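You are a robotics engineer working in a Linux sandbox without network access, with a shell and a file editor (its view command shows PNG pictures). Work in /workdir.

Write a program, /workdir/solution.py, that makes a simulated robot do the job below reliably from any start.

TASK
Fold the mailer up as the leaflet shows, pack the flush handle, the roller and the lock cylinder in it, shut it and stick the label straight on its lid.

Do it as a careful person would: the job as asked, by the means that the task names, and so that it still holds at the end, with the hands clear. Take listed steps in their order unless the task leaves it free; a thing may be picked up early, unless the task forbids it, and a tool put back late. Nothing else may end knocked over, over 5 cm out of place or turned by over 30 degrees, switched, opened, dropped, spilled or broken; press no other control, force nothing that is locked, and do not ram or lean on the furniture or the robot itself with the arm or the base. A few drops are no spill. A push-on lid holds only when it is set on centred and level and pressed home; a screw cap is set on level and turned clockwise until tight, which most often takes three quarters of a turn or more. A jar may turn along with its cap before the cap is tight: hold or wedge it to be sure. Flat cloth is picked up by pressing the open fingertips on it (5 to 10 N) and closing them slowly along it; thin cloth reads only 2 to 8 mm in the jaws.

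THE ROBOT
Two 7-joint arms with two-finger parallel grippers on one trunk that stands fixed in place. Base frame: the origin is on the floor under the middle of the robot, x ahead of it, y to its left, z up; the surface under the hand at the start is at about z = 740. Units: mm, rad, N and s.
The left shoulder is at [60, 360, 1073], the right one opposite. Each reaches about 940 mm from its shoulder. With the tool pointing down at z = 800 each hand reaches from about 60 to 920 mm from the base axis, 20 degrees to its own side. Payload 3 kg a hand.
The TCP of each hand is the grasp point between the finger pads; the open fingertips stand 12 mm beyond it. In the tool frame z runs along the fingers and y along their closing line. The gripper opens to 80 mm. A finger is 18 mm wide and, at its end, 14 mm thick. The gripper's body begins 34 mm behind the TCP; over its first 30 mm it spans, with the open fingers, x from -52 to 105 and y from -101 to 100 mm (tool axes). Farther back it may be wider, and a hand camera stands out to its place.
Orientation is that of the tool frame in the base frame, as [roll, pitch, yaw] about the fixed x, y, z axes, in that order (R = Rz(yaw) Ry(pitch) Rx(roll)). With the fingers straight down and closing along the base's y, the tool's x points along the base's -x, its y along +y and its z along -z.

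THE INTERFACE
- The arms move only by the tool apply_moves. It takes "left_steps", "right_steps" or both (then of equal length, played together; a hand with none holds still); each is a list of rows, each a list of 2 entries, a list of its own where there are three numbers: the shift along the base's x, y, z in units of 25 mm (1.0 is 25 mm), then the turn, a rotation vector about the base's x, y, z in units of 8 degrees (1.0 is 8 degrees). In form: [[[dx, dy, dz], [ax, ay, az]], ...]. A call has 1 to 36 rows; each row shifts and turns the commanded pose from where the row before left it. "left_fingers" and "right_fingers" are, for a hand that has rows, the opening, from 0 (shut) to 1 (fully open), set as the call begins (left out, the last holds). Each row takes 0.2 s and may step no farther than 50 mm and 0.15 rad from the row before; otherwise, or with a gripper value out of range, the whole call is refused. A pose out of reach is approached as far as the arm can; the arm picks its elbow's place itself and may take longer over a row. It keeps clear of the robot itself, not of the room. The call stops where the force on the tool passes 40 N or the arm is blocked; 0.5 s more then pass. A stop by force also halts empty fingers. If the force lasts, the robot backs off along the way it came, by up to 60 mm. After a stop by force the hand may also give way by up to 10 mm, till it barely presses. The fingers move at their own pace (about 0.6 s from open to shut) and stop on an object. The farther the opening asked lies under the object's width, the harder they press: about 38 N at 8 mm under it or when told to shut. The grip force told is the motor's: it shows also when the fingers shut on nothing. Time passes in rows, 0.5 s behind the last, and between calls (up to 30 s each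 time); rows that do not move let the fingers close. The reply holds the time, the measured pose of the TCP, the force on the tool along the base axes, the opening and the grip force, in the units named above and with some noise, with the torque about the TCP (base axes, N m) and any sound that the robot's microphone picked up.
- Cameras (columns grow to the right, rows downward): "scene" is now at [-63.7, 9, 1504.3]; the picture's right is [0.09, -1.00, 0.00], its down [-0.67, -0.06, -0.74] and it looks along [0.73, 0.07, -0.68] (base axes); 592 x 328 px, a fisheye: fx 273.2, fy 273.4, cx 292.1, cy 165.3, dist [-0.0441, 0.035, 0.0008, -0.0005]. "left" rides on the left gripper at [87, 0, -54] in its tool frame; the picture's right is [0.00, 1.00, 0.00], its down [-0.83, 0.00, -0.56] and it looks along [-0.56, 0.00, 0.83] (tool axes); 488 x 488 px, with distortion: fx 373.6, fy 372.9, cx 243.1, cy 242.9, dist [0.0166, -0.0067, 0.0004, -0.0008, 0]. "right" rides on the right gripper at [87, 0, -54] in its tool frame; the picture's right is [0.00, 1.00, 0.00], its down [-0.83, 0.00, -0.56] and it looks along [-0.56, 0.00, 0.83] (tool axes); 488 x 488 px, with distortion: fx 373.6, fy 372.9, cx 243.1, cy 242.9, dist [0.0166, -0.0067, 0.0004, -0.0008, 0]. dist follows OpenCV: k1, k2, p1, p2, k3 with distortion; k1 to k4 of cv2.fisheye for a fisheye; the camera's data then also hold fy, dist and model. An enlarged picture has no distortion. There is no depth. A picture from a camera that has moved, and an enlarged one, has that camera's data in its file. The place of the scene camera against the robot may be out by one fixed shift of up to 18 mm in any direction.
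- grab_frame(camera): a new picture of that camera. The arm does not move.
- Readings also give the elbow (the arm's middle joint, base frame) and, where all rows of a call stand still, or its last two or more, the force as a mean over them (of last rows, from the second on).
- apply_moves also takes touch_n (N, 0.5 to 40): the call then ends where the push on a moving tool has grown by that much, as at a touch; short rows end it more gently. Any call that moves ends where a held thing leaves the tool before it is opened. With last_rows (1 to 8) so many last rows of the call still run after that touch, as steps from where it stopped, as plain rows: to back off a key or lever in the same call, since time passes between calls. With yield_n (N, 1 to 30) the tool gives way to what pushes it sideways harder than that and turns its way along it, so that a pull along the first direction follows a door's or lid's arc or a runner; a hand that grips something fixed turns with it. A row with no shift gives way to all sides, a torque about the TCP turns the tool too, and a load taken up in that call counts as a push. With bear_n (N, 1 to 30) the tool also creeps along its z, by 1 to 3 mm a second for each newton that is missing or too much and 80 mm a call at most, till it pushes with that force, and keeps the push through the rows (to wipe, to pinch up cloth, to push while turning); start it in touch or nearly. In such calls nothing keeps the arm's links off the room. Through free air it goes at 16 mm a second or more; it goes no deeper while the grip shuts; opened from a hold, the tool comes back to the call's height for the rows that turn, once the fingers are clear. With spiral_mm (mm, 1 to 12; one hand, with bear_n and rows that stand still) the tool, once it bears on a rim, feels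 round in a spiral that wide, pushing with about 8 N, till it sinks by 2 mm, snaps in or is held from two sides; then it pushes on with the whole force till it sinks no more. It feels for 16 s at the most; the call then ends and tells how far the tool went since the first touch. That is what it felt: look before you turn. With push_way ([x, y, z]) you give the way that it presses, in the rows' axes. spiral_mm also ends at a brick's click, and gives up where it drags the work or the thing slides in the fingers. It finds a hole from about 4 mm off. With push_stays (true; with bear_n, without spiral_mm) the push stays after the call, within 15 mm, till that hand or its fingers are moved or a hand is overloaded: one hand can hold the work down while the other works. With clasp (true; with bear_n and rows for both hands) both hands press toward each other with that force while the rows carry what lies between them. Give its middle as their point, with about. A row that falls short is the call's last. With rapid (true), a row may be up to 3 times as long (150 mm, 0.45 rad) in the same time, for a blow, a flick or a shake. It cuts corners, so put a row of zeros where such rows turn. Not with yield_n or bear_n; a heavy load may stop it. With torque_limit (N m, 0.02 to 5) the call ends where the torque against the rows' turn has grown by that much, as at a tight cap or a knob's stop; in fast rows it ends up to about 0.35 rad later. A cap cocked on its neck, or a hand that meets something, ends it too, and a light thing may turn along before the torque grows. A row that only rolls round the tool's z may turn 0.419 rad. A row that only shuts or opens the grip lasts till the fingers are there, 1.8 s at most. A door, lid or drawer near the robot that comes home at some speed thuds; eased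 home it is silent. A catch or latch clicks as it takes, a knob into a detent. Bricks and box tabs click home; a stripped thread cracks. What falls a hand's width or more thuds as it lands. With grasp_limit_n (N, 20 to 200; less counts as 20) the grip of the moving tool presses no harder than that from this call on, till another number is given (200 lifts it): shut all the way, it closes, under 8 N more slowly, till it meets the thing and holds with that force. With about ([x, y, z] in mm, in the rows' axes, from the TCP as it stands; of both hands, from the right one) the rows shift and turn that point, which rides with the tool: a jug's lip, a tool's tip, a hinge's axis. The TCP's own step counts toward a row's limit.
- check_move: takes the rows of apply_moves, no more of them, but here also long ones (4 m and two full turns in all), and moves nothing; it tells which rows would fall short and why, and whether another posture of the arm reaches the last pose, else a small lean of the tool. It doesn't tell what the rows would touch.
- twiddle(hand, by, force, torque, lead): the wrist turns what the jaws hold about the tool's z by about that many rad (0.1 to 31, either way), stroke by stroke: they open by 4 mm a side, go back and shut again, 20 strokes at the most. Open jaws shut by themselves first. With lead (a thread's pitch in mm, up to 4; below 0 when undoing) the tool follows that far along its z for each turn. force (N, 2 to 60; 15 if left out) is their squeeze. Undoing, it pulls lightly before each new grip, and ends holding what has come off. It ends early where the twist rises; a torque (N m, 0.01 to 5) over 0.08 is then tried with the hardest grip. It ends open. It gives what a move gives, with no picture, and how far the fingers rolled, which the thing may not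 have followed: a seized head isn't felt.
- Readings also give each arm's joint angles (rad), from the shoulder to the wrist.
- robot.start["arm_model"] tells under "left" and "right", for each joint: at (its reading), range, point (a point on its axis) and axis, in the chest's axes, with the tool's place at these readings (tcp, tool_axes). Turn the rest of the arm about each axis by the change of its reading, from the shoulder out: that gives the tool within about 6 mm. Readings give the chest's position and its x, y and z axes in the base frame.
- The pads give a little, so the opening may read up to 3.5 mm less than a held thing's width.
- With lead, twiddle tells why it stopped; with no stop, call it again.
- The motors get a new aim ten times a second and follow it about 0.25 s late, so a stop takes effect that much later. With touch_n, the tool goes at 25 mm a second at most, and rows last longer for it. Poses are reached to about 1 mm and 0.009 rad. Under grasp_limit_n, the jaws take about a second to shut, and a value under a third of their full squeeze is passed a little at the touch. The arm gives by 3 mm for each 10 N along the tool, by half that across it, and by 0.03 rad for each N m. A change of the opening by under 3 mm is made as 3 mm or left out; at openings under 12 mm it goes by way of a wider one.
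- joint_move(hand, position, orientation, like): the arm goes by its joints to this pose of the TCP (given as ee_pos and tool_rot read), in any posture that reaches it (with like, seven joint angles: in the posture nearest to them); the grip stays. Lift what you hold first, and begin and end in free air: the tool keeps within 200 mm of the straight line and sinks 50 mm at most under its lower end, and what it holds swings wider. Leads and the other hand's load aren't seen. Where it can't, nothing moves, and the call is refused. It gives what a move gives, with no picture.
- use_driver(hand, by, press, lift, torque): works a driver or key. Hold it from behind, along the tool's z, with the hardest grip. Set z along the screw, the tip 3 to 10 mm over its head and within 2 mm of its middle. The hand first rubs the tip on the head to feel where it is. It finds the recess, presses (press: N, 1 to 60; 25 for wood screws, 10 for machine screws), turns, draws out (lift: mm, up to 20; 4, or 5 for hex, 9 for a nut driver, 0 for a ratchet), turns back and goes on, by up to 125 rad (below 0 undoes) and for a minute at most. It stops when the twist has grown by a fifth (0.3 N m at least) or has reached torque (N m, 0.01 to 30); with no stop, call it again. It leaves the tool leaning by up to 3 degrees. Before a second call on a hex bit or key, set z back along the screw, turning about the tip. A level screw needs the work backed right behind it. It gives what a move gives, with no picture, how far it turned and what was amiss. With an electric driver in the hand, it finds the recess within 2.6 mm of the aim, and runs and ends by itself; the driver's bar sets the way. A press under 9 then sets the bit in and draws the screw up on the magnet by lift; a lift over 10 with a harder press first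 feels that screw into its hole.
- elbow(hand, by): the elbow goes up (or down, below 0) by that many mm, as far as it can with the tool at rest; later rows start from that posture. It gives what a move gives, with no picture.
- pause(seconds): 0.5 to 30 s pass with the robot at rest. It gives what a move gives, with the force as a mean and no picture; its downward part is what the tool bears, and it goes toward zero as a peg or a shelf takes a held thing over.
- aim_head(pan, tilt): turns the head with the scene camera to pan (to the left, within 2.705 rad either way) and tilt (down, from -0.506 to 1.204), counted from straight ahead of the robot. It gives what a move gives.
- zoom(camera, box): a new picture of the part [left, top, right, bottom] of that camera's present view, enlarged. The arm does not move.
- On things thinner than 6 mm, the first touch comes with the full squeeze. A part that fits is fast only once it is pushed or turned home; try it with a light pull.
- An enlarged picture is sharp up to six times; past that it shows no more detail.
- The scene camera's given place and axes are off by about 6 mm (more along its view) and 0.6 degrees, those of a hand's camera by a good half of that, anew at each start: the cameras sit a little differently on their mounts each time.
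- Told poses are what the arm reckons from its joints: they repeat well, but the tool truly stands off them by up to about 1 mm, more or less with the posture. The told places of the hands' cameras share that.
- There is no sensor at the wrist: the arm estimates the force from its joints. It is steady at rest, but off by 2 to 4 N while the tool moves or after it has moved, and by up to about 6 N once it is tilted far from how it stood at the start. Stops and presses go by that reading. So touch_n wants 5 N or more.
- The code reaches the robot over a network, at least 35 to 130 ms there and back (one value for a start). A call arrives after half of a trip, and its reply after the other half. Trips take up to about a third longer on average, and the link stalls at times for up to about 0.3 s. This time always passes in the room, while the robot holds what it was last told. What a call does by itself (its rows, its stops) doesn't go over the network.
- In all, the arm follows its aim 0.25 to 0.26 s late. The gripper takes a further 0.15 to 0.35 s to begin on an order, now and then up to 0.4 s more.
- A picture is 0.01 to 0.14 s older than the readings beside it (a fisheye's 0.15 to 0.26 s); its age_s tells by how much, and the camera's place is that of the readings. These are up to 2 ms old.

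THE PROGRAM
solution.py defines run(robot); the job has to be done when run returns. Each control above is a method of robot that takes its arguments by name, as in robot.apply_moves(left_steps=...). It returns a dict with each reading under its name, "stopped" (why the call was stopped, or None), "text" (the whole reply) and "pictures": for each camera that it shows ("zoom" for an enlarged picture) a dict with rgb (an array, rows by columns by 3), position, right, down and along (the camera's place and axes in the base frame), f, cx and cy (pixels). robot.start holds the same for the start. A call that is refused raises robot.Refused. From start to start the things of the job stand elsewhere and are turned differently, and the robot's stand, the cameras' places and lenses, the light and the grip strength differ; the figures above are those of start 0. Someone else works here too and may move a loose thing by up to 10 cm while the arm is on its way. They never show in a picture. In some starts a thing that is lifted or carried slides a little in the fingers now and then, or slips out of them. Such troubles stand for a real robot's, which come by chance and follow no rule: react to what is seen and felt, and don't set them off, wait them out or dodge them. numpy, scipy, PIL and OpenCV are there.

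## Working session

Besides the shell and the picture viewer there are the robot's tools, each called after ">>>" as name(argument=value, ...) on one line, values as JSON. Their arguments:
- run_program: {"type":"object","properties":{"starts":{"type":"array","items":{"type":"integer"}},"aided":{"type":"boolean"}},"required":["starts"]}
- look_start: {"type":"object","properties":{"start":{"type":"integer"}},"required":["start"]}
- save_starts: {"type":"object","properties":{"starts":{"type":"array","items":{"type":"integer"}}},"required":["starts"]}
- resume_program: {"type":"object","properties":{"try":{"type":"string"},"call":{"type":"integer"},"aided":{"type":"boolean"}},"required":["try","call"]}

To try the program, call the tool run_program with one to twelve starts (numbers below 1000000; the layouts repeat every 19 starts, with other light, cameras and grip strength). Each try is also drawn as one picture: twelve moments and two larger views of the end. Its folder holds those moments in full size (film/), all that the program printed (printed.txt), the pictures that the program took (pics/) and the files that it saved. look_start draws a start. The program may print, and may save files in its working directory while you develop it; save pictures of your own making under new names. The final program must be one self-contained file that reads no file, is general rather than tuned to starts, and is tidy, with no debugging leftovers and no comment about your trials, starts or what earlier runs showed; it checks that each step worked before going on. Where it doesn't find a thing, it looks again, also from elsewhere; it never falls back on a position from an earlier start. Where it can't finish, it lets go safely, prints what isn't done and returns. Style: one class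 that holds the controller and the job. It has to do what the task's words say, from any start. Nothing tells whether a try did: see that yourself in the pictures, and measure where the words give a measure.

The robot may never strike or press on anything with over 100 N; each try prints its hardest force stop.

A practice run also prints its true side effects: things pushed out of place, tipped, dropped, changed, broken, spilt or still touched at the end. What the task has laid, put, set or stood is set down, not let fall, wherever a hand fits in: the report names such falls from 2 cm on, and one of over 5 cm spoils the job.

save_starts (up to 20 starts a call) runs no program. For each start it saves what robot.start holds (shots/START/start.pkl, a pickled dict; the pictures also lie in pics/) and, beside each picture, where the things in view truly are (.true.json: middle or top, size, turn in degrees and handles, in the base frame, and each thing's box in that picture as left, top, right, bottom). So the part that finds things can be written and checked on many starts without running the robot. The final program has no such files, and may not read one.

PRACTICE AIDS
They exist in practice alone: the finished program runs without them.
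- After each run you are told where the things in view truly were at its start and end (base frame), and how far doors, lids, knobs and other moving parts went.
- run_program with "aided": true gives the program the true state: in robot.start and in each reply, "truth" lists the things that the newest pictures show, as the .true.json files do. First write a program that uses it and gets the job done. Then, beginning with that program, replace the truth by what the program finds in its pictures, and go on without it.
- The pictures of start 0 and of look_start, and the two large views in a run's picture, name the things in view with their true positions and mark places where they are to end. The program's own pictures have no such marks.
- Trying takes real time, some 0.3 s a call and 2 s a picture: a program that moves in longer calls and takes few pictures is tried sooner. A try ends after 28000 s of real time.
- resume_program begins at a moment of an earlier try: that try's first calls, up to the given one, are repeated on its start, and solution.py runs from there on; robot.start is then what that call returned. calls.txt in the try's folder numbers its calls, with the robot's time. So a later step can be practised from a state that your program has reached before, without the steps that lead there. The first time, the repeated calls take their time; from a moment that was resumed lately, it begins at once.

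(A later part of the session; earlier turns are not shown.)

```bash
cd /workdir && : > exp.py && wc -l src/* && cat src/a_geom.py src/b_ctl.py
```

```text
   300 src/a_geom.py
   271 src/b_ctl.py
   276 src/c_see.py
   150 src/d_things.py
   372 src/e_open.py
   284 src/f_fold.py
   323 src/g_finish.py
   177 src/z_dev.py
  2153 total
"""Fold a roll-end mailer with two arms, pack it, shut it and label it.

Lengths are in mm and angles in degrees. A pose is a pair (position, rotation) of a
hand's TCP. Unless said otherwise it is given in the mailer's frame: the origin lies on
the table under the middle of the mailer's base, x runs to its right, y toward its lid.
"""
import itertools
import re
from contextlib import suppress
from functools import partial

import cv2
import numpy as np
from scipy.optimize import minimize
from scipy.spatial.transform import Rotation

TABLE = 740.0
CARD = 3.0
WRIST = 207.0
HANDS = ('left', 'right')
SIDE = {'left': -1, 'right': 1}
OTHER = {'left': 'right', 'right': 'left'}


def vec(*values):
    return np.array(values, float)


def sin(angle):
    return np.sin(np.radians(angle))


def cos(angle):
    return np.cos(np.radians(angle))


def wrap(angle, period=360):
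    return (angle + period / 2) % period - period / 2


def turn(axis, angle):
    return Rotation.from_euler(axis, angle, degrees=True)


def axes(z, x):
    """The rotation whose z axis is z and whose x axis lies nearest to x."""
    z = np.array(z, float) / np.linalg.norm(z)
    x = np.array(x, float) - z * np.dot(x, z)
    x /= np.linalg.norm(x)
    return Rotation.from_matrix(np.stack([x, np.cross(z, x), z], 1))


def at(point, rot, spot=(0, 0, 12)):
    """The pose that brings a spot of the tool (its fingertips, if not given) to a point."""
    return np.array(point, float) - rot.apply(np.array(spot, float)), rot


def about(pose, centre, rot):
    centre = np.array(centre, float)
    return centre + rot.apply(pose[0] - centre), rot * pose[1]


def shifted(pose, dx=0.0, dy=0.0, dz=0.0):
    return pose[0] + vec(dx, dy, dz), pose[1]


def back(pose, distance):
    """The pose drawn back along the fingers."""
    return pose[0] - pose[1].apply([0, 0, distance]), pose[1]


def stride(start, end, step, spin):
    """How many steps of at most step mm and spin rad lead from one pose to another."""
    return int(np.ceil(max(1, np.linalg.norm(end[0] - start[0]) / step,
                           (end[1] * start[1].inv()).magnitude() / spin)))


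def between(start, end, count):
    """Evenly spaced poses after one pose, up to another."""
    twist = (end[1] * start[1].inv()).as_rotvec()
    return [(start[0] + (end[0] - start[0]) * share, Rotation.from_rotvec(twist * share) * start[1])
            for share in np.arange(1, count + 1) / count]


def listed(path):
    return path if isinstance(path, list) else [path]


def apart(place, other):
    """How far, at most, the mailer's corners are from where they would be at another place."""
    return np.linalg.norm(place[:2] - other[:2]) + 2 * abs(wrap(place[2] - other[2]))


def corners(low, high):
    return np.array(list(itertools.product(*zip(low, high))), float)


def lattice(low, high, spacing=25):
    """Points that cover a rectangle on the table."""
    xs, ys = (np.linspace(a, b, int((b - a) / spacing) + 2) for a, b in zip(low, high))
    return np.array([(x, y, 0) for x in xs for y in ys])


def mirrored(half):
    return half + [(-x, y) for x, y in reversed(half)]


def blank_panels():
    """name: (parent, a point of its crease, the axis that folds it up, its flat outline)"""
    panels = {
        'base': (None, None, None, mirrored([(108.3, -56.5), (108.3, 56.5)])),
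        'front': ('base', (0, -56.5), (-1, 0), mirrored([(104.8, -115.5), (104.8, -56.5)])),
        'back': ('base', (0, 56.5), (1, 0), mirrored([(104.8, 56.5), (104.8, 115.5)])),
        'lid': ('back', (0, 115.5), (1, 0), mirrored([(97, 115.5), (97, 225)])),
        'tuck': ('lid', (0, 225), (1, 0),
                 mirrored([(91.5, 225), (91, 256), (88, 267), (80, 274.5), (69, 277)])),
    }
    ear = [(104.8, 58.5), (156, 60), (156, 97), (131, 111), (104.8, 113.5)]
    sides = {
        'back ear': ('back', 104.8, ear),
        'front ear': ('front', 104.8, [(x, -y) for x, y in ear]),
        'outer': ('base', 108.3, [(108.3, -57.5), (167.3, -57.5), (167.3, 57.5), (108.3, 57.5)]),
        'top': ('outer', 167.3, [(167.3, -54), (174.2, -54), (174.2, 54), (167.3, 54)]),
        'inner': ('top', 174.2, [(174.2, -53.5), (230.5, -51.5), (230.5, 51.5), (174.2, 53.5)]),
        'wing': ('lid', 97, [(97, 117), (107, 120.5), (120.5, 130), (136, 147.5), (146, 165),
                             (146, 201.5), (97, 216)]),
    }
    for hand, s in SIDE.items():
        for name, (parent, crease, outline) in sides.items():
            parent = parent if parent in panels else f'{hand} {parent}'
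            panels[f'{hand} {name}'] = (parent, (s * crease, 0), (0, -s),
                                        [(s * x, y) for x, y in outline])
    return panels


def rim_of(panels, spacing=5.0):
    """Points along the rims of all panels: each one's panel, place, and way outward."""
    names, points, outs = [], [], []
    for name, (_, _, _, outline) in panels.items():
        outline = np.array(outline, float)
        for start, end in zip(outline, np.roll(outline, -1, 0)):
            length = np.linalg.norm(end - start)
            out = (end - start)[::-1] * (1, -1) / length
            count = max(1, int(length / spacing))
            names += [name] * count
            points += [start + (end - start) * (i + 0.5) / count for i in range(count)]
            outs += [out * np.sign(out @ (start - outline.mean(0)))] * count
    return np.array(names), np.array(points), np.array(outs)


def inside(outline, points, margin=0.0):
    """Whether points lie within a convex outline, by a margin."""
    outline = np.array(outline, float)
    inward = (np.roll(outline, -1, 0) - outline)[:, ::-1] * (1, -1)
    inward /= np.linalg.norm(inward, axis=1, keepdims=True)
    inward *= np.sign(inward[0] @ (outline.mean(0) - outline[0]))
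    return (points @ inward.T - (outline * inward).sum(1)).min(1) > margin


PANELS = blank_panels()
CREASES = [name for name in PANELS if name != 'base']
RIM_PANELS, RIM_POINTS, RIM_OUTS = rim_of(PANELS)
RIM_INDEX = np.array([list(PANELS).index(name) for name in RIM_PANELS])
CUT = ~np.any([inside(panel[3], RIM_POINTS + 0.5 * RIM_OUTS) for panel in PANELS.values()], 0)
BLANK = np.array([(x, y, 0) for panel in PANELS.values() for x, y in panel[3]])


def hinged(frame, crease, axis, angle):
    """A frame (rotation matrix, shift) turned about a level line through a point of its own."""
    cross = np.array([[0, 0, axis[1]], [0, 0, -axis[0]], [-axis[1], axis[0], 0]], float)
    rot, crease = np.eye(3) + sin(angle) * cross + (1 - cos(angle)) * cross @ cross, vec(*crease, 0)
    return frame[0] @ rot, frame[1] + frame[0] @ (crease - rot @ crease)


def panel_frames(state):
    """The frames that take each flat panel to its place in the base frame.

    The lid's weight can tilt the base up about the back wall's crease, so that wall's
    angle counts from the table.
    """
    c, s = cos(state['yaw']), sin(state['yaw'])
    level = np.array([[c, -s, 0], [s, c, 0], [0, 0, 1]]), vec(state['x'], state['y'], TABLE + CARD / 2)
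    frames = {'base': hinged(level, *PANELS['back'][1:3], -state['tilt'])}
    for name in CREASES:
        parent, crease, axis, _ = PANELS[name]
        frames[name] = hinged(level if name == 'back' else frames[parent], crease, axis, state[name])
    return frames


def panel_points(frames, name, points, face=0):
    """Points of a flat panel in the base frame; face is 1 inside, -1 outside, 0 between."""
    rot, shift = frames[name]
    return np.array(points, float) @ rot[:, :2].T + shift + rot[:, 2] * face * CARD / 2


def rim_points(frames, face=0, offsets=0.0):
    """All points of the panels' rims in the base frame, maybe offset within their panels."""
    rots, shifts = (np.array(values)[RIM_INDEX] for values in zip(*(frames[name] for name in PANELS)))
    flat = np.column_stack([RIM_POINTS + offsets, np.broadcast_to(face * CARD / 2, len(RIM_POINTS))])
    return np.einsum('nij,nj->ni', rots, flat) + shifts


def hand_boxes(opening):
    """Boxes (low corner, high corner) in the tool frame that hold a hand, fingers first."""
    boxes = []
    for s in (-1, 1):
        for thick, z0, z1 in ((14, -7, 12), (24, -34, -7)):
            y0, y1 = sorted((s * opening / 2, s * (opening / 2 + thick)))
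            boxes.append(((-10, y0, z0), (10, y1, z1)))
    return boxes + [((-22, -101, -66), (22, 101, -34)), ((-32, -101, -100), (32, 101, -48)),
                    ((-52, -18, -86), (-28, 18, -42)), ((28, -15, -85), (112, 15, -42)),
                    ((-50, -50, -230), (50, 50, -100))]


def project(camera, points):
    """Pixel and depth of points of the base frame."""
    local = (np.asarray(points, float) - camera['position']) @ camera['axes']
    depth = local[..., 2]
    a, b = (local[..., i] / np.maximum(depth, 1e-3) for i in (0, 1))
    square = a * a + b * b
    if camera.get('model') == 'fisheye':
        radius = np.sqrt(square) + 1e-12
        angle = np.arctan(radius)
        gain = angle * np.polyval([*camera['dist'][::-1], 1], angle ** 2) / radius
        a, b = a * gain, b * gain
    elif camera.get('dist') is not None:
        k1, k2, p1, p2, k3 = camera['dist']
        gain = np.polyval([k3, k2, k1, 1], np.minimum(square, 1.5))
        a, b = (a * gain + 2 * p1 * a * b + p2 * (square + 2 * a * a),
                b * gain + 2 * p2 * a * b + p1 * (square + 2 * b * b))
    return np.stack([camera['f'] * a + camera['cx'],
                     camera.get('fy', camera['f']) * b + camera['cy']], -1), depth


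def homography(view):
    """The matrix that takes a direction to its pixel in a picture without distortion."""
    return np.array([[view['f'], 0, view['cx']], [0, view['f'], view['cy']], [0, 0, 1]]) @ view['axes'].T


def sample(image, pixels, outside=0.0):
    """An image's values at an array (rows, columns, 2) of pixels."""
    pixels = np.clip(pixels, -1e4, 1e4).astype(np.float32)
    return cv2.remap(image, pixels[..., 0], pixels[..., 1], cv2.INTER_LINEAR,
                     borderValue=(outside,) * 4)


def fill(mask, pixels, convex=False):
    """Paint a polygon, or the hull of some pixels, into a mask."""
    pixels = np.round(np.clip(pixels, -1e4, 1e4) * 16).astype(np.int32)
    cv2.fillPoly(mask, [cv2.convexHull(pixels) if convex else pixels], 1, shift=4)


def chroma(rgb, blur=0.8):
    """Redness and yellowness, which shadows hardly change, and the log of the brightness."""
    log = np.log(cv2.GaussianBlur(rgb.astype(np.float32), (0, 0), blur) + 4)
    return np.stack([log[..., 0] - log[..., 1], log[..., 1] - log[..., 2], log[..., 1]], -1)


BALL = np.array([v / np.linalg.norm(v) for v in itertools.product((-1, 0, 1), repeat=3) if any(v)])
CARD_TINT = vec(0.12, 0.125)
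CELL = 4.0
MAP = np.stack(np.meshgrid(np.arange(120, 960, CELL), np.arange(-760, 560, CELL), indexing='ij'), -1)
ACROSS = axes([0, 0, -1], [0, -1, 0])
ALONG = {hand: axes([0, 0, -1], [s, 0, 0]) for hand, s in SIDE.items()}
NEUTRAL = axes([0, 0, -1], [-1, 0, 0])
# joint angles of a parked arm: with the elbow up, out by 55, 75 and 35 degrees, in by 15 and 25
POSTURES = (vec(0, -0.2, 0, 2.6, 0, 0.8, 0), vec(-1.86, 0.95, 1.82, 2.52, -1.01, 1.2, 0.63),
            vec(-1.76, 1.28, 1.81, 2.5, -1.21, 1.48, 0.75), vec(-2.01, 0.63, 1.91, 2.56, -0.74, 0.97, 0.45),
            vec(2.24, 0.35, -2.33, 2.59, 0.34, 0.83, -0.35), vec(1.99, 0.48, -2.08, 2.57, 0.54, 0.89, -0.5))
ITEMS = {'flush handle': (110, 32, 17), 'roller': (82, 23, 17), 'lock cylinder': (60, 32, 14)}
# width in the jaws, whether it is taken by its length, how far from its middle
GRIPS = {'flush handle': (32, False, 20), 'roller': (23, False, 0), 'lock cylinder': (60, True, 0)}
# in the tray: the fingertips' place, the hand's turn, how far the jaws part, a last shift
BERTHS = {'flush handle': ((-53, 8, 25.5), turn('x', 12) * ALONG['left'], 6.4, 0),
          'roller': ((60, 0, 19), ACROSS, 11, 9),
          'lock cylinder': ((-20, -28, 19), ACROSS, 8, 0)}
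# a flap's length, where along it it is pushed, how far it is bent, the jaws' opening,
# how far the hand tilts at the end and how far it leans from the start
FLAPS = {'inner': (55.8, 0, 172, 20, 0, 0), 'back ear': (51.2, 76, 143, 40, 15, 22)}
CAMERA_PLACE, CAMERA_VIEW = vec(87, 0, -54), vec(-0.56, 0, 0.83)
HAND_HULL = np.concatenate([corners(*box) for box in hand_boxes(80)])
HAND_POINTS = np.concatenate([lattice((-32, -101), (32, 101)), lattice((-52, -18), (112, 18))])
BLANK_POINTS = np.array([(x, y, 0) for x, y in RIM_POINTS[::4]] + list(BLANK))
WORK_LANES = lattice((-305, -60), (305, 148))
SQUEEZE_LANES = np.concatenate([lattice((-365, -34), (365, 34)), lattice((-282, -112), (282, 128))])
PIVOT = vec(0, 40, 0)
FRONT_CREASE, BACK_CREASE, LID_CREASE = vec(0, -56.5, 1.5), vec(0, 56.5, 1.5), vec(0, 56.5, 60.5)
LABEL = (76, 90)
LABEL_HEIGHT = 75.0
# ways to hold the label: how far the hand is swung round to the right, and its camera's side
HOLDS = ((0, 1), (20, 1), (0, -1), (25, -1), (45, -1))


def item_extent(name):
    """Half the length and width that an item may take up, the roller's wheels included."""
    return vec(49, 20) if name == 'roller' else vec(*ITEMS[name][:2]) / 2


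class Trouble(Exception):
    """A step did not go as it should."""
class MailerJob:
    """The controller and the job."""

    def __init__(self, robot):
        self.robot = robot
        self.reading = robot.start
        self.arms = robot.start['arm_model']
        self.chest = vec(*robot.start['chest position'])
        self.aim = {hand: self.measured(hand) for hand in HANDS}
        self.state = {'x': 480.0, 'y': -50.0, 'yaw': -90.0, 'tilt': 0.0, **dict.fromkeys(CREASES, 0.0),
                      **{(camera, i): 0.0 for camera in ('scene', *HANDS) for i in range(6)}}
        self.table_tint = {}
        self.table_light = {}
        self.items = {}
        self.overview = self.backdrop = self.label = self.work = self.off_way = None
        self.taken = None  # where the item in the left hand was picked up
        self.hold = None  # how the label lies in the right hand
        self.locked, self.fetched = set(), set()
        self.clicks = 0
        self.work_in(0, 0, -90)

    # ---- frames and readings

    def work_in(self, x, y, yaw):
        """Give poses in the frame of a thing that stands at this place on the table."""
        self.origin, self.heading = vec(x, y, TABLE), turn('z', yaw)

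    def work_on_mailer(self):
        self.work_in(*self.mailer_place())

    def mailer_place(self):
        return vec(self.state['x'], self.state['y'], self.state['yaw'])

    def to_base(self, pose):
        return self.origin + self.heading.apply(pose[0]), self.heading * pose[1]

    def to_work(self, pose):
        return self.heading.inv().apply(pose[0] - self.origin), self.heading.inv() * pose[1]

    def seen_from(self, place, pose):
        """Bring a pose from the frame of a thing at some place into the frame of the work."""
        return self.to_work((self.placed(pose[0], place), turn('z', place[2]) * pose[1]))

    def measured(self, hand):
        return (np.array(self.reading[hand + '_ee_pos'], float),
                Rotation.from_euler('xyz', self.reading[hand + '_tool_rot']))

    def now(self, hand):
        return self.to_work(self.aim[hand])

    def joints(self, hand):
        return vec(*self.reading[hand + '_joint angles'])

    def opening(self, hand):
        return self.reading[hand + '_opening']

    def grips(self, hand):
        return self.reading[hand + '_finger_force'] > 5 and self.opening(hand) > 0.8

    def take(self, reading):
        self.reading = reading
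        self.clicks += sum(line.count('click') for line in reading['text'].splitlines() if 'heard' in line)

    def settle(self, *hands):
        """Take a hand's aim from where it is, after a stop or so that no error adds up."""
        for hand in hands:
            self.aim[hand] = self.measured(hand)

    # ---- the arms' postures

    def arm_pose(self, hand, joints):
        """For some joint angles: the TCP's place and axes, its rates by joint, and the joints' places."""
        arm = self.arms[hand]
        rot, shift, points, ways = np.eye(3), np.zeros(3), [], []
        for point, axis, angle in zip(arm['point'], arm['axis'], joints - arm['at']):
            points.append(rot @ point + shift)
            ways.append(rot @ axis)
            swing = cv2.Rodrigues(ways[-1] * angle)[0]
            rot, shift = swing @ rot, swing @ (shift - points[-1]) + points[-1]
        tcp = rot @ arm['tcp'] + shift
        rates = np.hstack([np.cross(ways, tcp - points) / 300, ways]).T
        return tcp + self.chest, rot @ np.transpose(arm['tool_axes']), rates, points + self.chest

    def follow(self, hand, joints, poses):
        """Lead an arm's model through poses of the base frame by the least motion of its joints.

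        Returns the last joint angles and the arm's ease, which is under 1 if it comes near a
        joint's end, a singular posture, itself or the trunk.
        """
        low, high = np.transpose(self.arms[hand]['range'])
        ease = 1.0
        for position, rot in poses:
            for tries_left in range(4, -1, -1):
                tcp, tool, rates, points = self.arm_pose(hand, joints)
                error = np.r_[(position - tcp) / 300, cv2.Rodrigues(rot.as_matrix() @ tool.T)[0].ravel()]
                if error @ error < 1e-4 or not tries_left:
                    break
                joints = joints + rates.T @ np.linalg.solve(rates @ rates.T + 1e-3 * np.eye(6), error)
            fold = high[3] - 0.22 * min(np.sin(joints[4]), 0) ** 2 - joints[3]
            ease = min(ease, min(*(joints - low), *(high - joints), fold) / 0.12,
                       np.linalg.svd(rates, compute_uv=False)[-1] / 0.3, (-SIDE[hand] * points[3, 1] - 40) / 120)
        return joints, ease

    def eases(self, hand, path, posture=None):
        """An arm's least ease up to each pose of a path: as it stands, or once parked in a posture."""
        last, joints = self.now(hand), self.joints(hand)
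        if posture is not None:
            last, joints = self.parking(hand), self.parked_joints(hand, posture)
        eases = []
        for pose in self.route(hand, last, path[0]) + path[1:]:
            joints, ease = self.follow(hand, joints, map(self.to_base, between(last, pose, stride(last, pose, 70, 0.25))))
            last, eases = pose, eases + [ease]
        return np.minimum.accumulate(eases)[-len(path):]

    def ease(self, hand, path, posture=None):
        return self.eases(hand, path, posture)[-1]

    def postures(self, hand, path):
        """Pairs of ease and posture (None for the present one) for a path, the best first."""
        ranks = [(self.ease(hand, path) + 0.05, None)]
        ranks += [(self.ease(hand, path, posture), posture) for posture in POSTURES]
        return sorted(ranks, key=lambda rank: -rank[0])

    def best_ease(self, hand, path, enough=0.6):
        best = -np.inf
        for posture in (None, *POSTURES):
            if best < enough:
                best = max(best, self.ease(hand, path, posture))
        return min(best, enough)

    def parking(self, hand):
        """A pose at the mailer's side, where a hand hides nothing."""
        out = max(400 - SIDE[hand] * self.state['y'], 400)
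        return self.to_work((vec(480, -SIDE[hand] * out, TABLE + 240), NEUTRAL))

    def parked_joints(self, hand, posture):
        start = self.arm_pose(hand, posture)[0], NEUTRAL
        return self.follow(hand, posture, between(start, self.to_base(self.parking(hand)), 5))[0]

    def park_in(self, hand, posture):
        """From free air, take an arm by its joints to its parking place."""
        position, rot = self.to_base(self.parking(hand))
        try:
            self.take(self.robot.joint_move(hand=hand, position=position.tolist(),
                                            orientation=rot.as_euler('xyz').tolist(),
                                            like=self.parked_joints(hand, posture).tolist()))
        except self.robot.Refused:
            pass
        self.settle(hand)

    # ---- moving

    def spread(self, paths, step, spin):
        """Both hands' paths in the base frame, equally long and cut into short steps."""
        paths = {hand: [self.to_base(pose) for pose in listed(path)] for hand, path in paths.items()}
        last, poses = dict(self.aim), {hand: [] for hand in HANDS}
        for i in range(max(map(len, paths.values()), default=1)):
            goal = {**last, **{hand: path[min(i, len(path) - 1)] for hand, path in paths.items()}}
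            count = max(stride(last[hand], goal[hand], step, spin) for hand in HANDS)
            for hand in HANDS:
                poses[hand] += between(last[hand], goal[hand], count)
            last = goal
        return poses

    def rows(self, poses):
        """The rows that lead both hands from their aims through poses of the base frame."""
        return {hand + '_steps': [[((after[0] - before[0]) / 25).tolist(),
                                   ((after[1] * before[1].inv()).as_rotvec(degrees=True) / 8).tolist()]
                                  for before, after in zip([self.aim[hand], *path], path)]
                for hand, path in poses.items()}

    def move(self, paths=None, jaws=None, step=45, spin=0.14, wait=0, strict=True, loose=False, **options):
        """Lead hands along paths (hand: a pose or a list of poses) with these jaw openings.

        wait adds still rows at the end. A move that is stopped or falls short raises
        Trouble, or returns False if it is not strict. In a loose move, card is meant to
        slide in the fingers, and that does not end it.
        """
        poses = self.spread(paths or {}, step, spin)
        fingers = {hand + '_fingers': width / 80 for hand, width in (jaws or {}).items()}
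        for hand in HANDS:
            poses[hand] += poses[hand][-1:] * wait
        while poses['left']:
            part, done = {hand: poses[hand][:36] for hand in HANDS}, 36
            self.take(self.robot.apply_moves(**self.rows(part), **fingers, **options))
            self.aim = {hand: part[hand][-1] for hand in HANDS}
            slip = re.search(r'row (\d+).*left the tool', self.reading['stopped'] or '')
            lag = max(np.linalg.norm(self.measured(hand)[0] - self.aim[hand][0]) for hand in HANDS)
            if slip and loose:
                self.settle(*HANDS)
                done = max(int(slip[1]) - 1, 1)
            elif self.reading['stopped'] or lag > 16 or 'out of reach' in self.reading['text']:
                self.settle(*HANDS)
                if strict:
                    raise Trouble(self.reading['stopped'] or 'a hand fell short of its way')
                return False
            poses, fingers = {hand: poses[hand][done:] for hand in HANDS}, {}
        return True

    def can_reach(self, paths):
        """Whether the robot itself finds no fault with going to and along some paths."""
        paths = {hand: self.route(hand, self.now(hand), path[0]) + path[:0:-(len(path) // 16 + 1)][::-1]
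                 for hand, path in paths.items()}
        reply = self.robot.check_move(**self.rows(self.spread(paths, 1e4, 1.5)))
        return not any(reply.get(hand + ' hand would fall short') for hand in HANDS)

    def route(self, hand, start, goal, height=None):
        """Up, across with all of the hand over a height, and down; the wrist never winds up."""
        if height is None:
            height = max(self.mailer_points()[:, 2].max() - TABLE, LABEL_HEIGHT) + 25
            height += 80 * (self.hold is not None)
        ends = [self.to_base(start), self.to_base(goal)]
        rolls, leans, middle = [], [], 70 * SIDE[hand]
        for _, rot in ends:
            _, _, z, w = (rot * NEUTRAL.inv()).as_quat()
            rolls.append(middle + wrap(2 * np.degrees(np.arctan2(z, w)) - middle))
            leans.append((rot * NEUTRAL.inv() * turn('z', -rolls[-1])).as_rotvec())
        poses = []
        for share in np.linspace(0, 1, 5):
            position, roll, lean = (a + (b - a) * share for a, b in ([p for p, _ in ends], rolls, leans))
            rot = Rotation.from_rotvec(lean) * turn('z', roll) * NEUTRAL
            lack = TABLE + height - (position + rot.apply(HAND_HULL))[:, 2].min()
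            poses.append(self.to_work(self.uncramped(shifted((position, rot), dz=max(lack, 0)))))
        return poses + [goal]

    def from_shoulder(self, hand, pose):
        """The way from a shoulder to the wrist, for a pose of the base frame."""
        return back(pose, WRIST)[0] - self.chest - self.arms[hand]['point'][0]

    def uncramped(self, pose):
        """A pose of the base frame, moved outward if its wrist is too near a shoulder."""
        way = min((self.from_shoulder(hand, pose) for hand in HANDS), key=np.linalg.norm)
        level = np.linalg.norm(way[:2])
        lack = max(np.sqrt(max(340 ** 2 - way[2] ** 2, 0)) - level, 0)
        return shifted(pose, *(way[:2] * lack / level))

    def suit(self, hand, path):
        """Give an arm a posture in which it follows a path with ease; returns whether it can."""
        if self.ease(hand, path) > 0.95 and self.can_reach({hand: path}):
            return True
        first, *others = [posture for _, posture in self.postures(hand, path)]
        for posture in (first, *others[:2], first):
            if posture is not None:
                self.park(hand)
                self.park_in(hand, posture)
            if self.can_reach({hand: path}):
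                return True
        return False

    def travel(self, paths, jaws=None):
        """Take hands through free air to the first poses of their paths."""
        for hand, path in paths.items():
            self.suit(hand, listed(path))
        self.move({hand: self.route(hand, self.now(hand), listed(path)[0]) for hand, path in paths.items()}, jaws)
        self.settle(*paths)

    def parked(self, hand):
        return stride(self.now(hand), self.parking(hand), 40, 0.1) == 1

    def park(self, *hands):
        routes = {hand: self.route(hand, self.now(hand), self.parking(hand)) for hand in hands if not self.parked(hand)}
        if routes and not self.move(routes, strict=False):
            for hand in routes:
                if self.reading['stopped'] or self.now(hand)[0][2] < 110:
                    raise Trouble('a hand cannot get clear')
                self.park_in(hand, POSTURES[0])
        self.settle(*routes)

    def let_go(self, hand, opening=30, distance=70):
        self.move(jaws={hand: opening}, wait=2, loose=True)
        self.move({hand: back(self.now(hand), distance)}, step=20, loose=True)
```

```bash
cd /workdir && cat src/f_fold.py
```

```text
    # ---- folding the tray

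    def pinch(self, hand, path, opening=36, distance=70):
        """Come at a panel along the fingers and shut them on it, at the first pose of a path."""
        path = listed(path)
        self.approach({hand: [back(path[0], distance), *path]}, {hand: opening})
        self.move({hand: path[0]}, step=20)
        self.move(jaws={hand: 0}, wait=2)
        self.check_grip(hand)

    def check_grip(self, *hands):
        if not all(0.8 < self.opening(hand) < 9 for hand in hands):
            raise Trouble('the card is not in the fingers')

    def overbend(self, hand, there, home, hold, opening=36, distance=70):
        """Pinch a panel, bend it too far, hold it so for some rows, and lead it to where it rests."""
        self.pinch(hand, there + home, opening, distance)
        self.move({hand: there[1:]}, wait=hold)
        self.check_grip(hand)
        self.move({hand: home}, wait=1)
        self.let_go(hand, 28, distance)

    def raise_flap(self, hand, name):
        """Bend up one of two opposite flaps.

        The back of a finger presses on the flap's edge and lifts it by friction, while the other
        hand stems against the push: at the other flap's edge, or holding it if it stands already.
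        Once the flap stays a little off the table, the finger goes under it for the rest.
        """
        length, y, top, opening, last_tilt, lean = FLAPS[name]
        crease, other = PANELS[f'right {name}'][1][0], OTHER[hand]
        lean_rot = turn('x', -lean) * ACROSS
        flat = self.state[f'{other} {name}'] < 45

        def finger(side, x, z, tilt=0):
            s = SIDE[side]
            return at((s * x, y, z + 4), turn('y', s * tilt) * lean_rot,
                      (-5 * np.sign(lean), s * (opening / 2 + 14), 8))

        def overlap(angle):
            return np.interp(angle, (0, 20, 33, 45, 60, 90), (4.2, 3.9, 3.4, 2.3, 1.5, 1))

        def arc(angle):
            if angle < 90:
                return finger(hand, crease + length * cos(angle) + 1.5 * sin(angle) - overlap(angle),
                              max(length * sin(angle) - np.interp(angle, (45, 60), (8, 11)), 0.7))
            return finger(hand, crease + (length - 12) * cos(angle) + 1.5 * sin(angle) - 1,
                          1.5 + (length - 12) * sin(angle) - 1.5 * cos(angle), min(angle - 90, last_tilt))

        def strut(angle):
            return finger(hand, crease + (length - 4.2) * cos(angle), 0.7 + (length - 4.2) * sin(angle))

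        def brace(by):
            if flat:
                return finger(other, crease + length - by, 0.7)
            return at((SIDE[other] * (crease - by), y + 2, 14), lean_rot)

        start = np.clip(self.state[f'{hand} {name}'], 10, 75)
        near = shifted(arc(start), SIDE[hand] * 12)
        paths = {hand: [shifted(near, dz=11), near, arc(45), arc(top)],
                 other: [shifted(brace(-8), dz=11) if flat else back(brace(0), 60), brace(0)]}
        self.approach(paths, {hand: opening, other: opening if flat else 36})
        self.move({hand: near, other: brace(-7 * flat)}, step=3 if flat else 12)
        if not flat:
            self.move(jaws={other: 0}, wait=2)
            self.check_grip(other)
        if start < 12:
            self.move({hand: strut(0), other: brace(4.2)}, step=3, wait=1)
            self.move({hand: [strut(angle) for angle in (8, 16, 24, 32)]}, step=4, wait=1)
            self.move({hand: [shifted(near, dz=22), near], other: brace(0)}, step=6)
        for angles, step, wait in (((10,), 3, 1), ((20, 26, 33, 39, 45, 52, 60, 75, 90), 4, 0),
                                   (np.linspace(90, top, 8)[1:], 8, 50), (np.linspace(top, 100, 5)[1:], 12, 0)):
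            angles = np.maximum(angles, start)
            self.move({hand: [arc(angle) for angle in angles], other: [brace(overlap(angle)) for angle in angles]},
                      step=step, wait=wait)
        self.state.update({f'{hand} {name}': 88, **({f'{hand} top': 6} if name == 'inner' else {})})
        self.move({hand: [finger(hand, crease + 12, length), finger(hand, crease + 20, 100)]}, step=12)
        self.let_go(other, max(opening, 24), 70)

    def rock_forward(self):
        """Carry the blank to its place by the inner walls, and press it down on its front wall.

        It is stood on that wall's edge, so that the push goes through the fingers and doesn't
        twist it in them. As it rises it is moved away from the trunk, which would cramp the wrists.
        """
        start, bent = self.mailer_place(), max(self.state['front'], 0)
        work = vec(*self.work[:2], start[2] + wrap(self.work[2] - start[2]))

        def grips(tilt=0.0, slope=0.0, lift=0.0, place=work):
            share = np.interp(tilt, (20, 70), (0, 1))
            shift = (share * np.clip(work[1], -40, 40), share * (max(510, self.edge + 122) - work[0]) - 59 * (1 - cos(slope)),
                     59 * sin(slope) - 1.5 * (1 - cos(slope)) + lift)
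            poses = [shifted(about((vec(s * 175.5, 25, 42), turn('x', -52) * ACROSS), FRONT_CREASE, turn('x', tilt)), *shift)
                     for s in SIDE.values()]
            return [self.seen_from(place, pose) for pose in poses]

        def paths(pairs):
            return dict(zip(HANDS, map(list, zip(*pairs))))

        carry = [grips(lift=4, place=place) for place in np.linspace(start, work, 5)]
        rise = [grips(tilt, max(tilt - bent, 0), 7) for tilt in np.linspace(0, 72, 10)[1:]]
        press = [grips(*angles, -0.5) for angles in np.linspace((72, 72 - bent), (85, 0), 13)]
        home = [grips(tilt, 0, -min(0.5, tilt / 40)) for tilt in np.linspace(85, 0, 18)[1:]]
        above = [back(pose, 45) for pose in grips(place=start)]
        self.approach(paths([above, *carry, *rise, *press, *home]), dict.fromkeys(HANDS, 36))
        self.move(paths([grips(place=start)]), step=20)
        self.move(jaws=dict.fromkeys(HANDS, 0), wait=2)
        self.check_grip(*HANDS)
        self.move(paths(carry), step=20, spin=0.05)
        self.state.update(x=work[0], y=work[1], yaw=wrap(work[2]))
        self.move(paths(rise), step=25)
        self.move(paths(press), step=6, wait=50)
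        self.state['front'] = 47
        self.move(paths(home), step=15, wait=1)
        self.move(jaws=dict.fromkeys(HANDS, 30), wait=2, loose=True)
        self.move(paths([grips(lift=70)]), step=20)

    def far_hand(self):
        """The hand whose arm is less cramped at the mailer's front."""
        return 'left' if self.state['y'] < 0 else 'right'

    def bend_front_wall(self):
        """Pinch the front wall by its top edge and bend it inward as far as the hand can go."""
        hand = self.far_hand()
        x = -SIDE[hand] * np.clip(100 - abs(self.state['y']), 30, 70)

        def pose(angle):
            up = vec(0, -cos(angle), sin(angle))
            return at(FRONT_CREASE + (x, 0, 0) + 40.5 * up, axes(-up, (SIDE[hand], 0, 0)))

        self.overbend(hand, [pose(angle) for angle in np.linspace(max(self.state['front'], 55), 126, 12)],
                      [pose(angle) for angle in np.linspace(126, 76, 8)[1:]], 120, distance=35)
        self.state['front'] = 74

    def hold_handle(self, hand):
        """Hold the blank down by an inner wall, in a posture that also suits rolling that side up."""
        s = SIDE[hand]
        grip = about((vec(s * 175.5, 0, 42), ACROSS), (s * 175.2, 0, 2), turn('y', s * 12))
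        self.pinch(hand, [about(grip, BACK_CREASE, turn('x', -self.state['tilt'])),
                          (vec(s * 150, -8, 50), turn('y', s * 38) * ACROSS), (vec(s * 104, -8, 36), ACROSS)], 44, 60)
        self.move({hand: grip}, step=8)
        self.state.update({f'{hand} inner': 72, 'back': self.state['back'] + self.state['tilt'], 'tilt': 0})

    def hold_front(self, hand, x=68, z=50, lean=30):
        self.pinch(hand, (vec(SIDE[hand] * x, -57.5, z), turn('y', SIDE[hand] * lean) * ALONG[hand]), 30, 60)

    @staticmethod
    def on_ear(hand, end, wall, ear, height, out, slant, dz=0.0):
        """A pinch on an ear (end -1: front, 1: back) while its wall and it stand at these angles."""
        s = SIDE[hand]
        up, inward = vec(0, end * cos(wall), sin(wall)), vec(0, -end * sin(wall), cos(wall))
        along = cos(ear) * vec(s, 0, 0) + sin(ear) * inward
        return (vec(s * 104.8, end * 56.5, 1.5 + dz) + height * up + out * along,
                axes(-cos(slant) * up - sin(slant) * along, cos(slant) * along - sin(slant) * up))

    def crank_front_wall(self):
        """Turn a front ear outward, and use it as a crank to overbend the front wall."""
        hand = self.far_hand()
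        start = min(self.state['front'] + 16, 88), self.state[f'{hand} front ear']

        def pose(wall, ear):
            return self.on_ear(hand, -1, wall, ear, 44, 37, 16, -1.0 * (wall > 90))

        way = [(92, -20), (95, -45), (99, -70), *((wall, -96) for wall in np.linspace(105, 145, 8))]
        self.hold_handle(OTHER[hand])
        self.overbend(hand, [pose(*angles) for angles in [start] + way],
                      [pose(*angles) for angles in way[-2::-1] + [(87, 0), (87, 20), (87, 0)]], 80, 46, 35)
        self.state.update({'front': 84, f'{hand} front ear': 0})
        self.let_go(OTHER[hand], 44, 60)

    def fold_front_ear(self, hand):
        s, wall = SIDE[hand], self.state['front']
        up, inward = vec(0, -cos(wall), sin(wall)), vec(0, sin(wall), cos(wall))

        def pose(angle):
            along = cos(angle) * vec(s, 0, 0) + sin(angle) * inward
            return at(FRONT_CREASE + (s * 104.8, 0, 0) + 39 * along + 27 * up, axes(-up, along))

        self.hold_handle(OTHER[hand])
        self.overbend(hand, [pose(angle) for angle in np.linspace(self.state[f'{hand} front ear'], 138, 20)],
                      [pose(angle) for angle in np.linspace(138, 80, 9)[1:]], 60, distance=50)
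        self.state[f'{hand} front ear'] = 80
        self.let_go(OTHER[hand], 44, 60)

    def raise_back_wall(self):
        """Lift the back wall by its left ear, in two grips; the left hand then holds it upright."""
        def first(wall):
            return self.on_ear('left', 1, wall, self.state['left back ear'], 27, 38, 44, -min(1.5, wall / 13))

        def second(share):
            wall, ear = (self.state[name] + (goal - self.state[name]) * share
                         for name, goal in (('back', 90), ('left back ear', 68)))
            return self.on_ear('left', 1, wall, ear, 35, 43, 10, -5 * min(1, 3 * share))

        if self.state['back'] < 18:
            self.overbend('left', [first(wall) for wall in np.linspace(max(self.state['back'], 0), 61, 9)],
                          [first(wall) for wall in np.linspace(61, 34, 5)[1:]], 40)
            self.state['back'] = 26
            self.park('left')
            self.look(('back',))
        path = [second(share) for share in np.linspace(0, 1, 9)]
        self.pinch('left', path, 36, 35)
        self.move({'left': path[1:]}, wait=2)
        self.check_grip('left')
        self.state.update({'back': 90, 'left back ear': 68})

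    def lift_outer_wall(self, hand):
        """With the inner wall in hand, bend the outer wall up so that a finger fits under it."""
        s = SIDE[hand]

        def pose(wall, handle, pull=0.0):
            x = 108.3 + 59 * cos(wall) + 6.9 * cos(wall + 6) + 40.5 * cos(handle) - pull
            z = 1.5 + 59 * sin(wall) + 6.9 * sin(wall + 6) + 40.5 * sin(handle)
            return vec(s * x, 0, z), turn('y', s * (90 - handle)) * ACROSS

        self.move({hand: [pose(wall, 78 + 0.48 * wall, min(2, wall / 7.5))
                          for wall in np.linspace(0, 50, 9)[1:]]}, wait=20)
        self.check_grip(hand)
        self.move({hand: [pose(wall, 102) for wall in np.linspace(50, 27, 4)[1:]]})
        self.let_go(hand, 50, 60)
        self.state[f'{hand} outer'] = 25

    def roll_side(self, hand):
        """Push the outer wall upright and squeeze the inner one down over the ears till it clicks."""
        s = SIDE[hand]

        def pose(x, z, tilt, opening):
            return at((s * x, -8, z), turn('y', s * tilt) * ACROSS, (0, -s * opening / 2, 12))

        def under(wall):
            if wall < 52:
                return pose(103.7 + 66 * cos(wall), 66 * sin(wall) - 7.6, 38, 80)
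            radius = 56 - (wall - 52) / 7.6
            return pose(108.3 + radius * cos(wall) + 1.5 * sin(wall), 1.5 + radius * sin(wall) - 1.5 * cos(wall), 38, 80)

        start = pose(182, 11, 38, 80)
        above = back(shifted(start, dz=10), 70)
        if self.parked(hand):
            self.travel({hand: [above, start, pose(110, 24, 0, 12)]}, {hand: 80})
        self.move({hand: above}, {hand: 80})
        self.move({hand: [back(shifted(start, dz=5), 20), start]}, step=15)
        self.move({hand: [under(wall) for wall in np.linspace(27, 90, 12)]}, step=8)
        self.move({hand: pose(110.8, 52, 38, 44)}, {hand: 44}, step=6, wait=2, loose=True)
        self.move({hand: [pose(110.8, 52, 15, 44), pose(110.8, 46, 0, 44)]}, step=6, spin=0.08, loose=True)
        self.clicks = 0
        self.state.update({f'{hand} outer': 50, f'{hand} top': 40})
        for opening, z in ((37, 38), (30, 31), (23, 27), (17, 25), (12, 24)):
            self.move({hand: pose(110.3, z, 0, opening)}, {hand: opening}, wait=2, strict=False, loose=True)
        for push, opening in ((20, 12), *((20, 0), (26, 10), (30, 0), (30, 13)) * 3):
            if self.clicks < 2:
                self.take(self.robot.apply_moves(**{hand + '_steps': [[[0] * 3] * 2] * 10, hand + '_fingers': opening / 80},
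                                                 bear_n=push, push_stays=True))
        self.settle(hand)
        if self.clicks:
            self.locked |= {'tilt', 'front', 'back', *(f'{hand} {name}' for name in ('outer', 'top', 'inner', 'front ear', 'back ear'))}
            self.state.update(dict.fromkeys(self.locked, 89.5), tilt=0)
        self.move({hand: shifted(self.now(hand), dz=8)}, {hand: 24}, wait=2, strict=False)
        self.move({hand: shifted(self.now(hand), dz=65)}, step=20, strict=False)
        self.settle(hand)
        if not self.clicks:
            raise Trouble(f'the {hand} wall did not click home')

    def fold_right_side(self):
        flat = self.state['right outer'] < 15
        (self.hold_handle if flat else self.hold_front)('right')
        self.raise_back_wall()
        if flat:
            self.lift_outer_wall('right')
        else:
            self.let_go('right', 24)
            self.park('right')
        self.roll_side('right')
        self.let_go('left', 30, 60)
        self.state['left back ear'] = 80

    def fold_left_side(self):
        self.hold_front('right')
        if self.state['left outer'] < 15:
            self.hold_handle('left')
            self.lift_outer_wall('left')
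        self.roll_side('left')
        self.let_go('right', 24)
        self.move({'left': (vec(-160, -8, 150), turn('y', -20) * ACROSS)})
```

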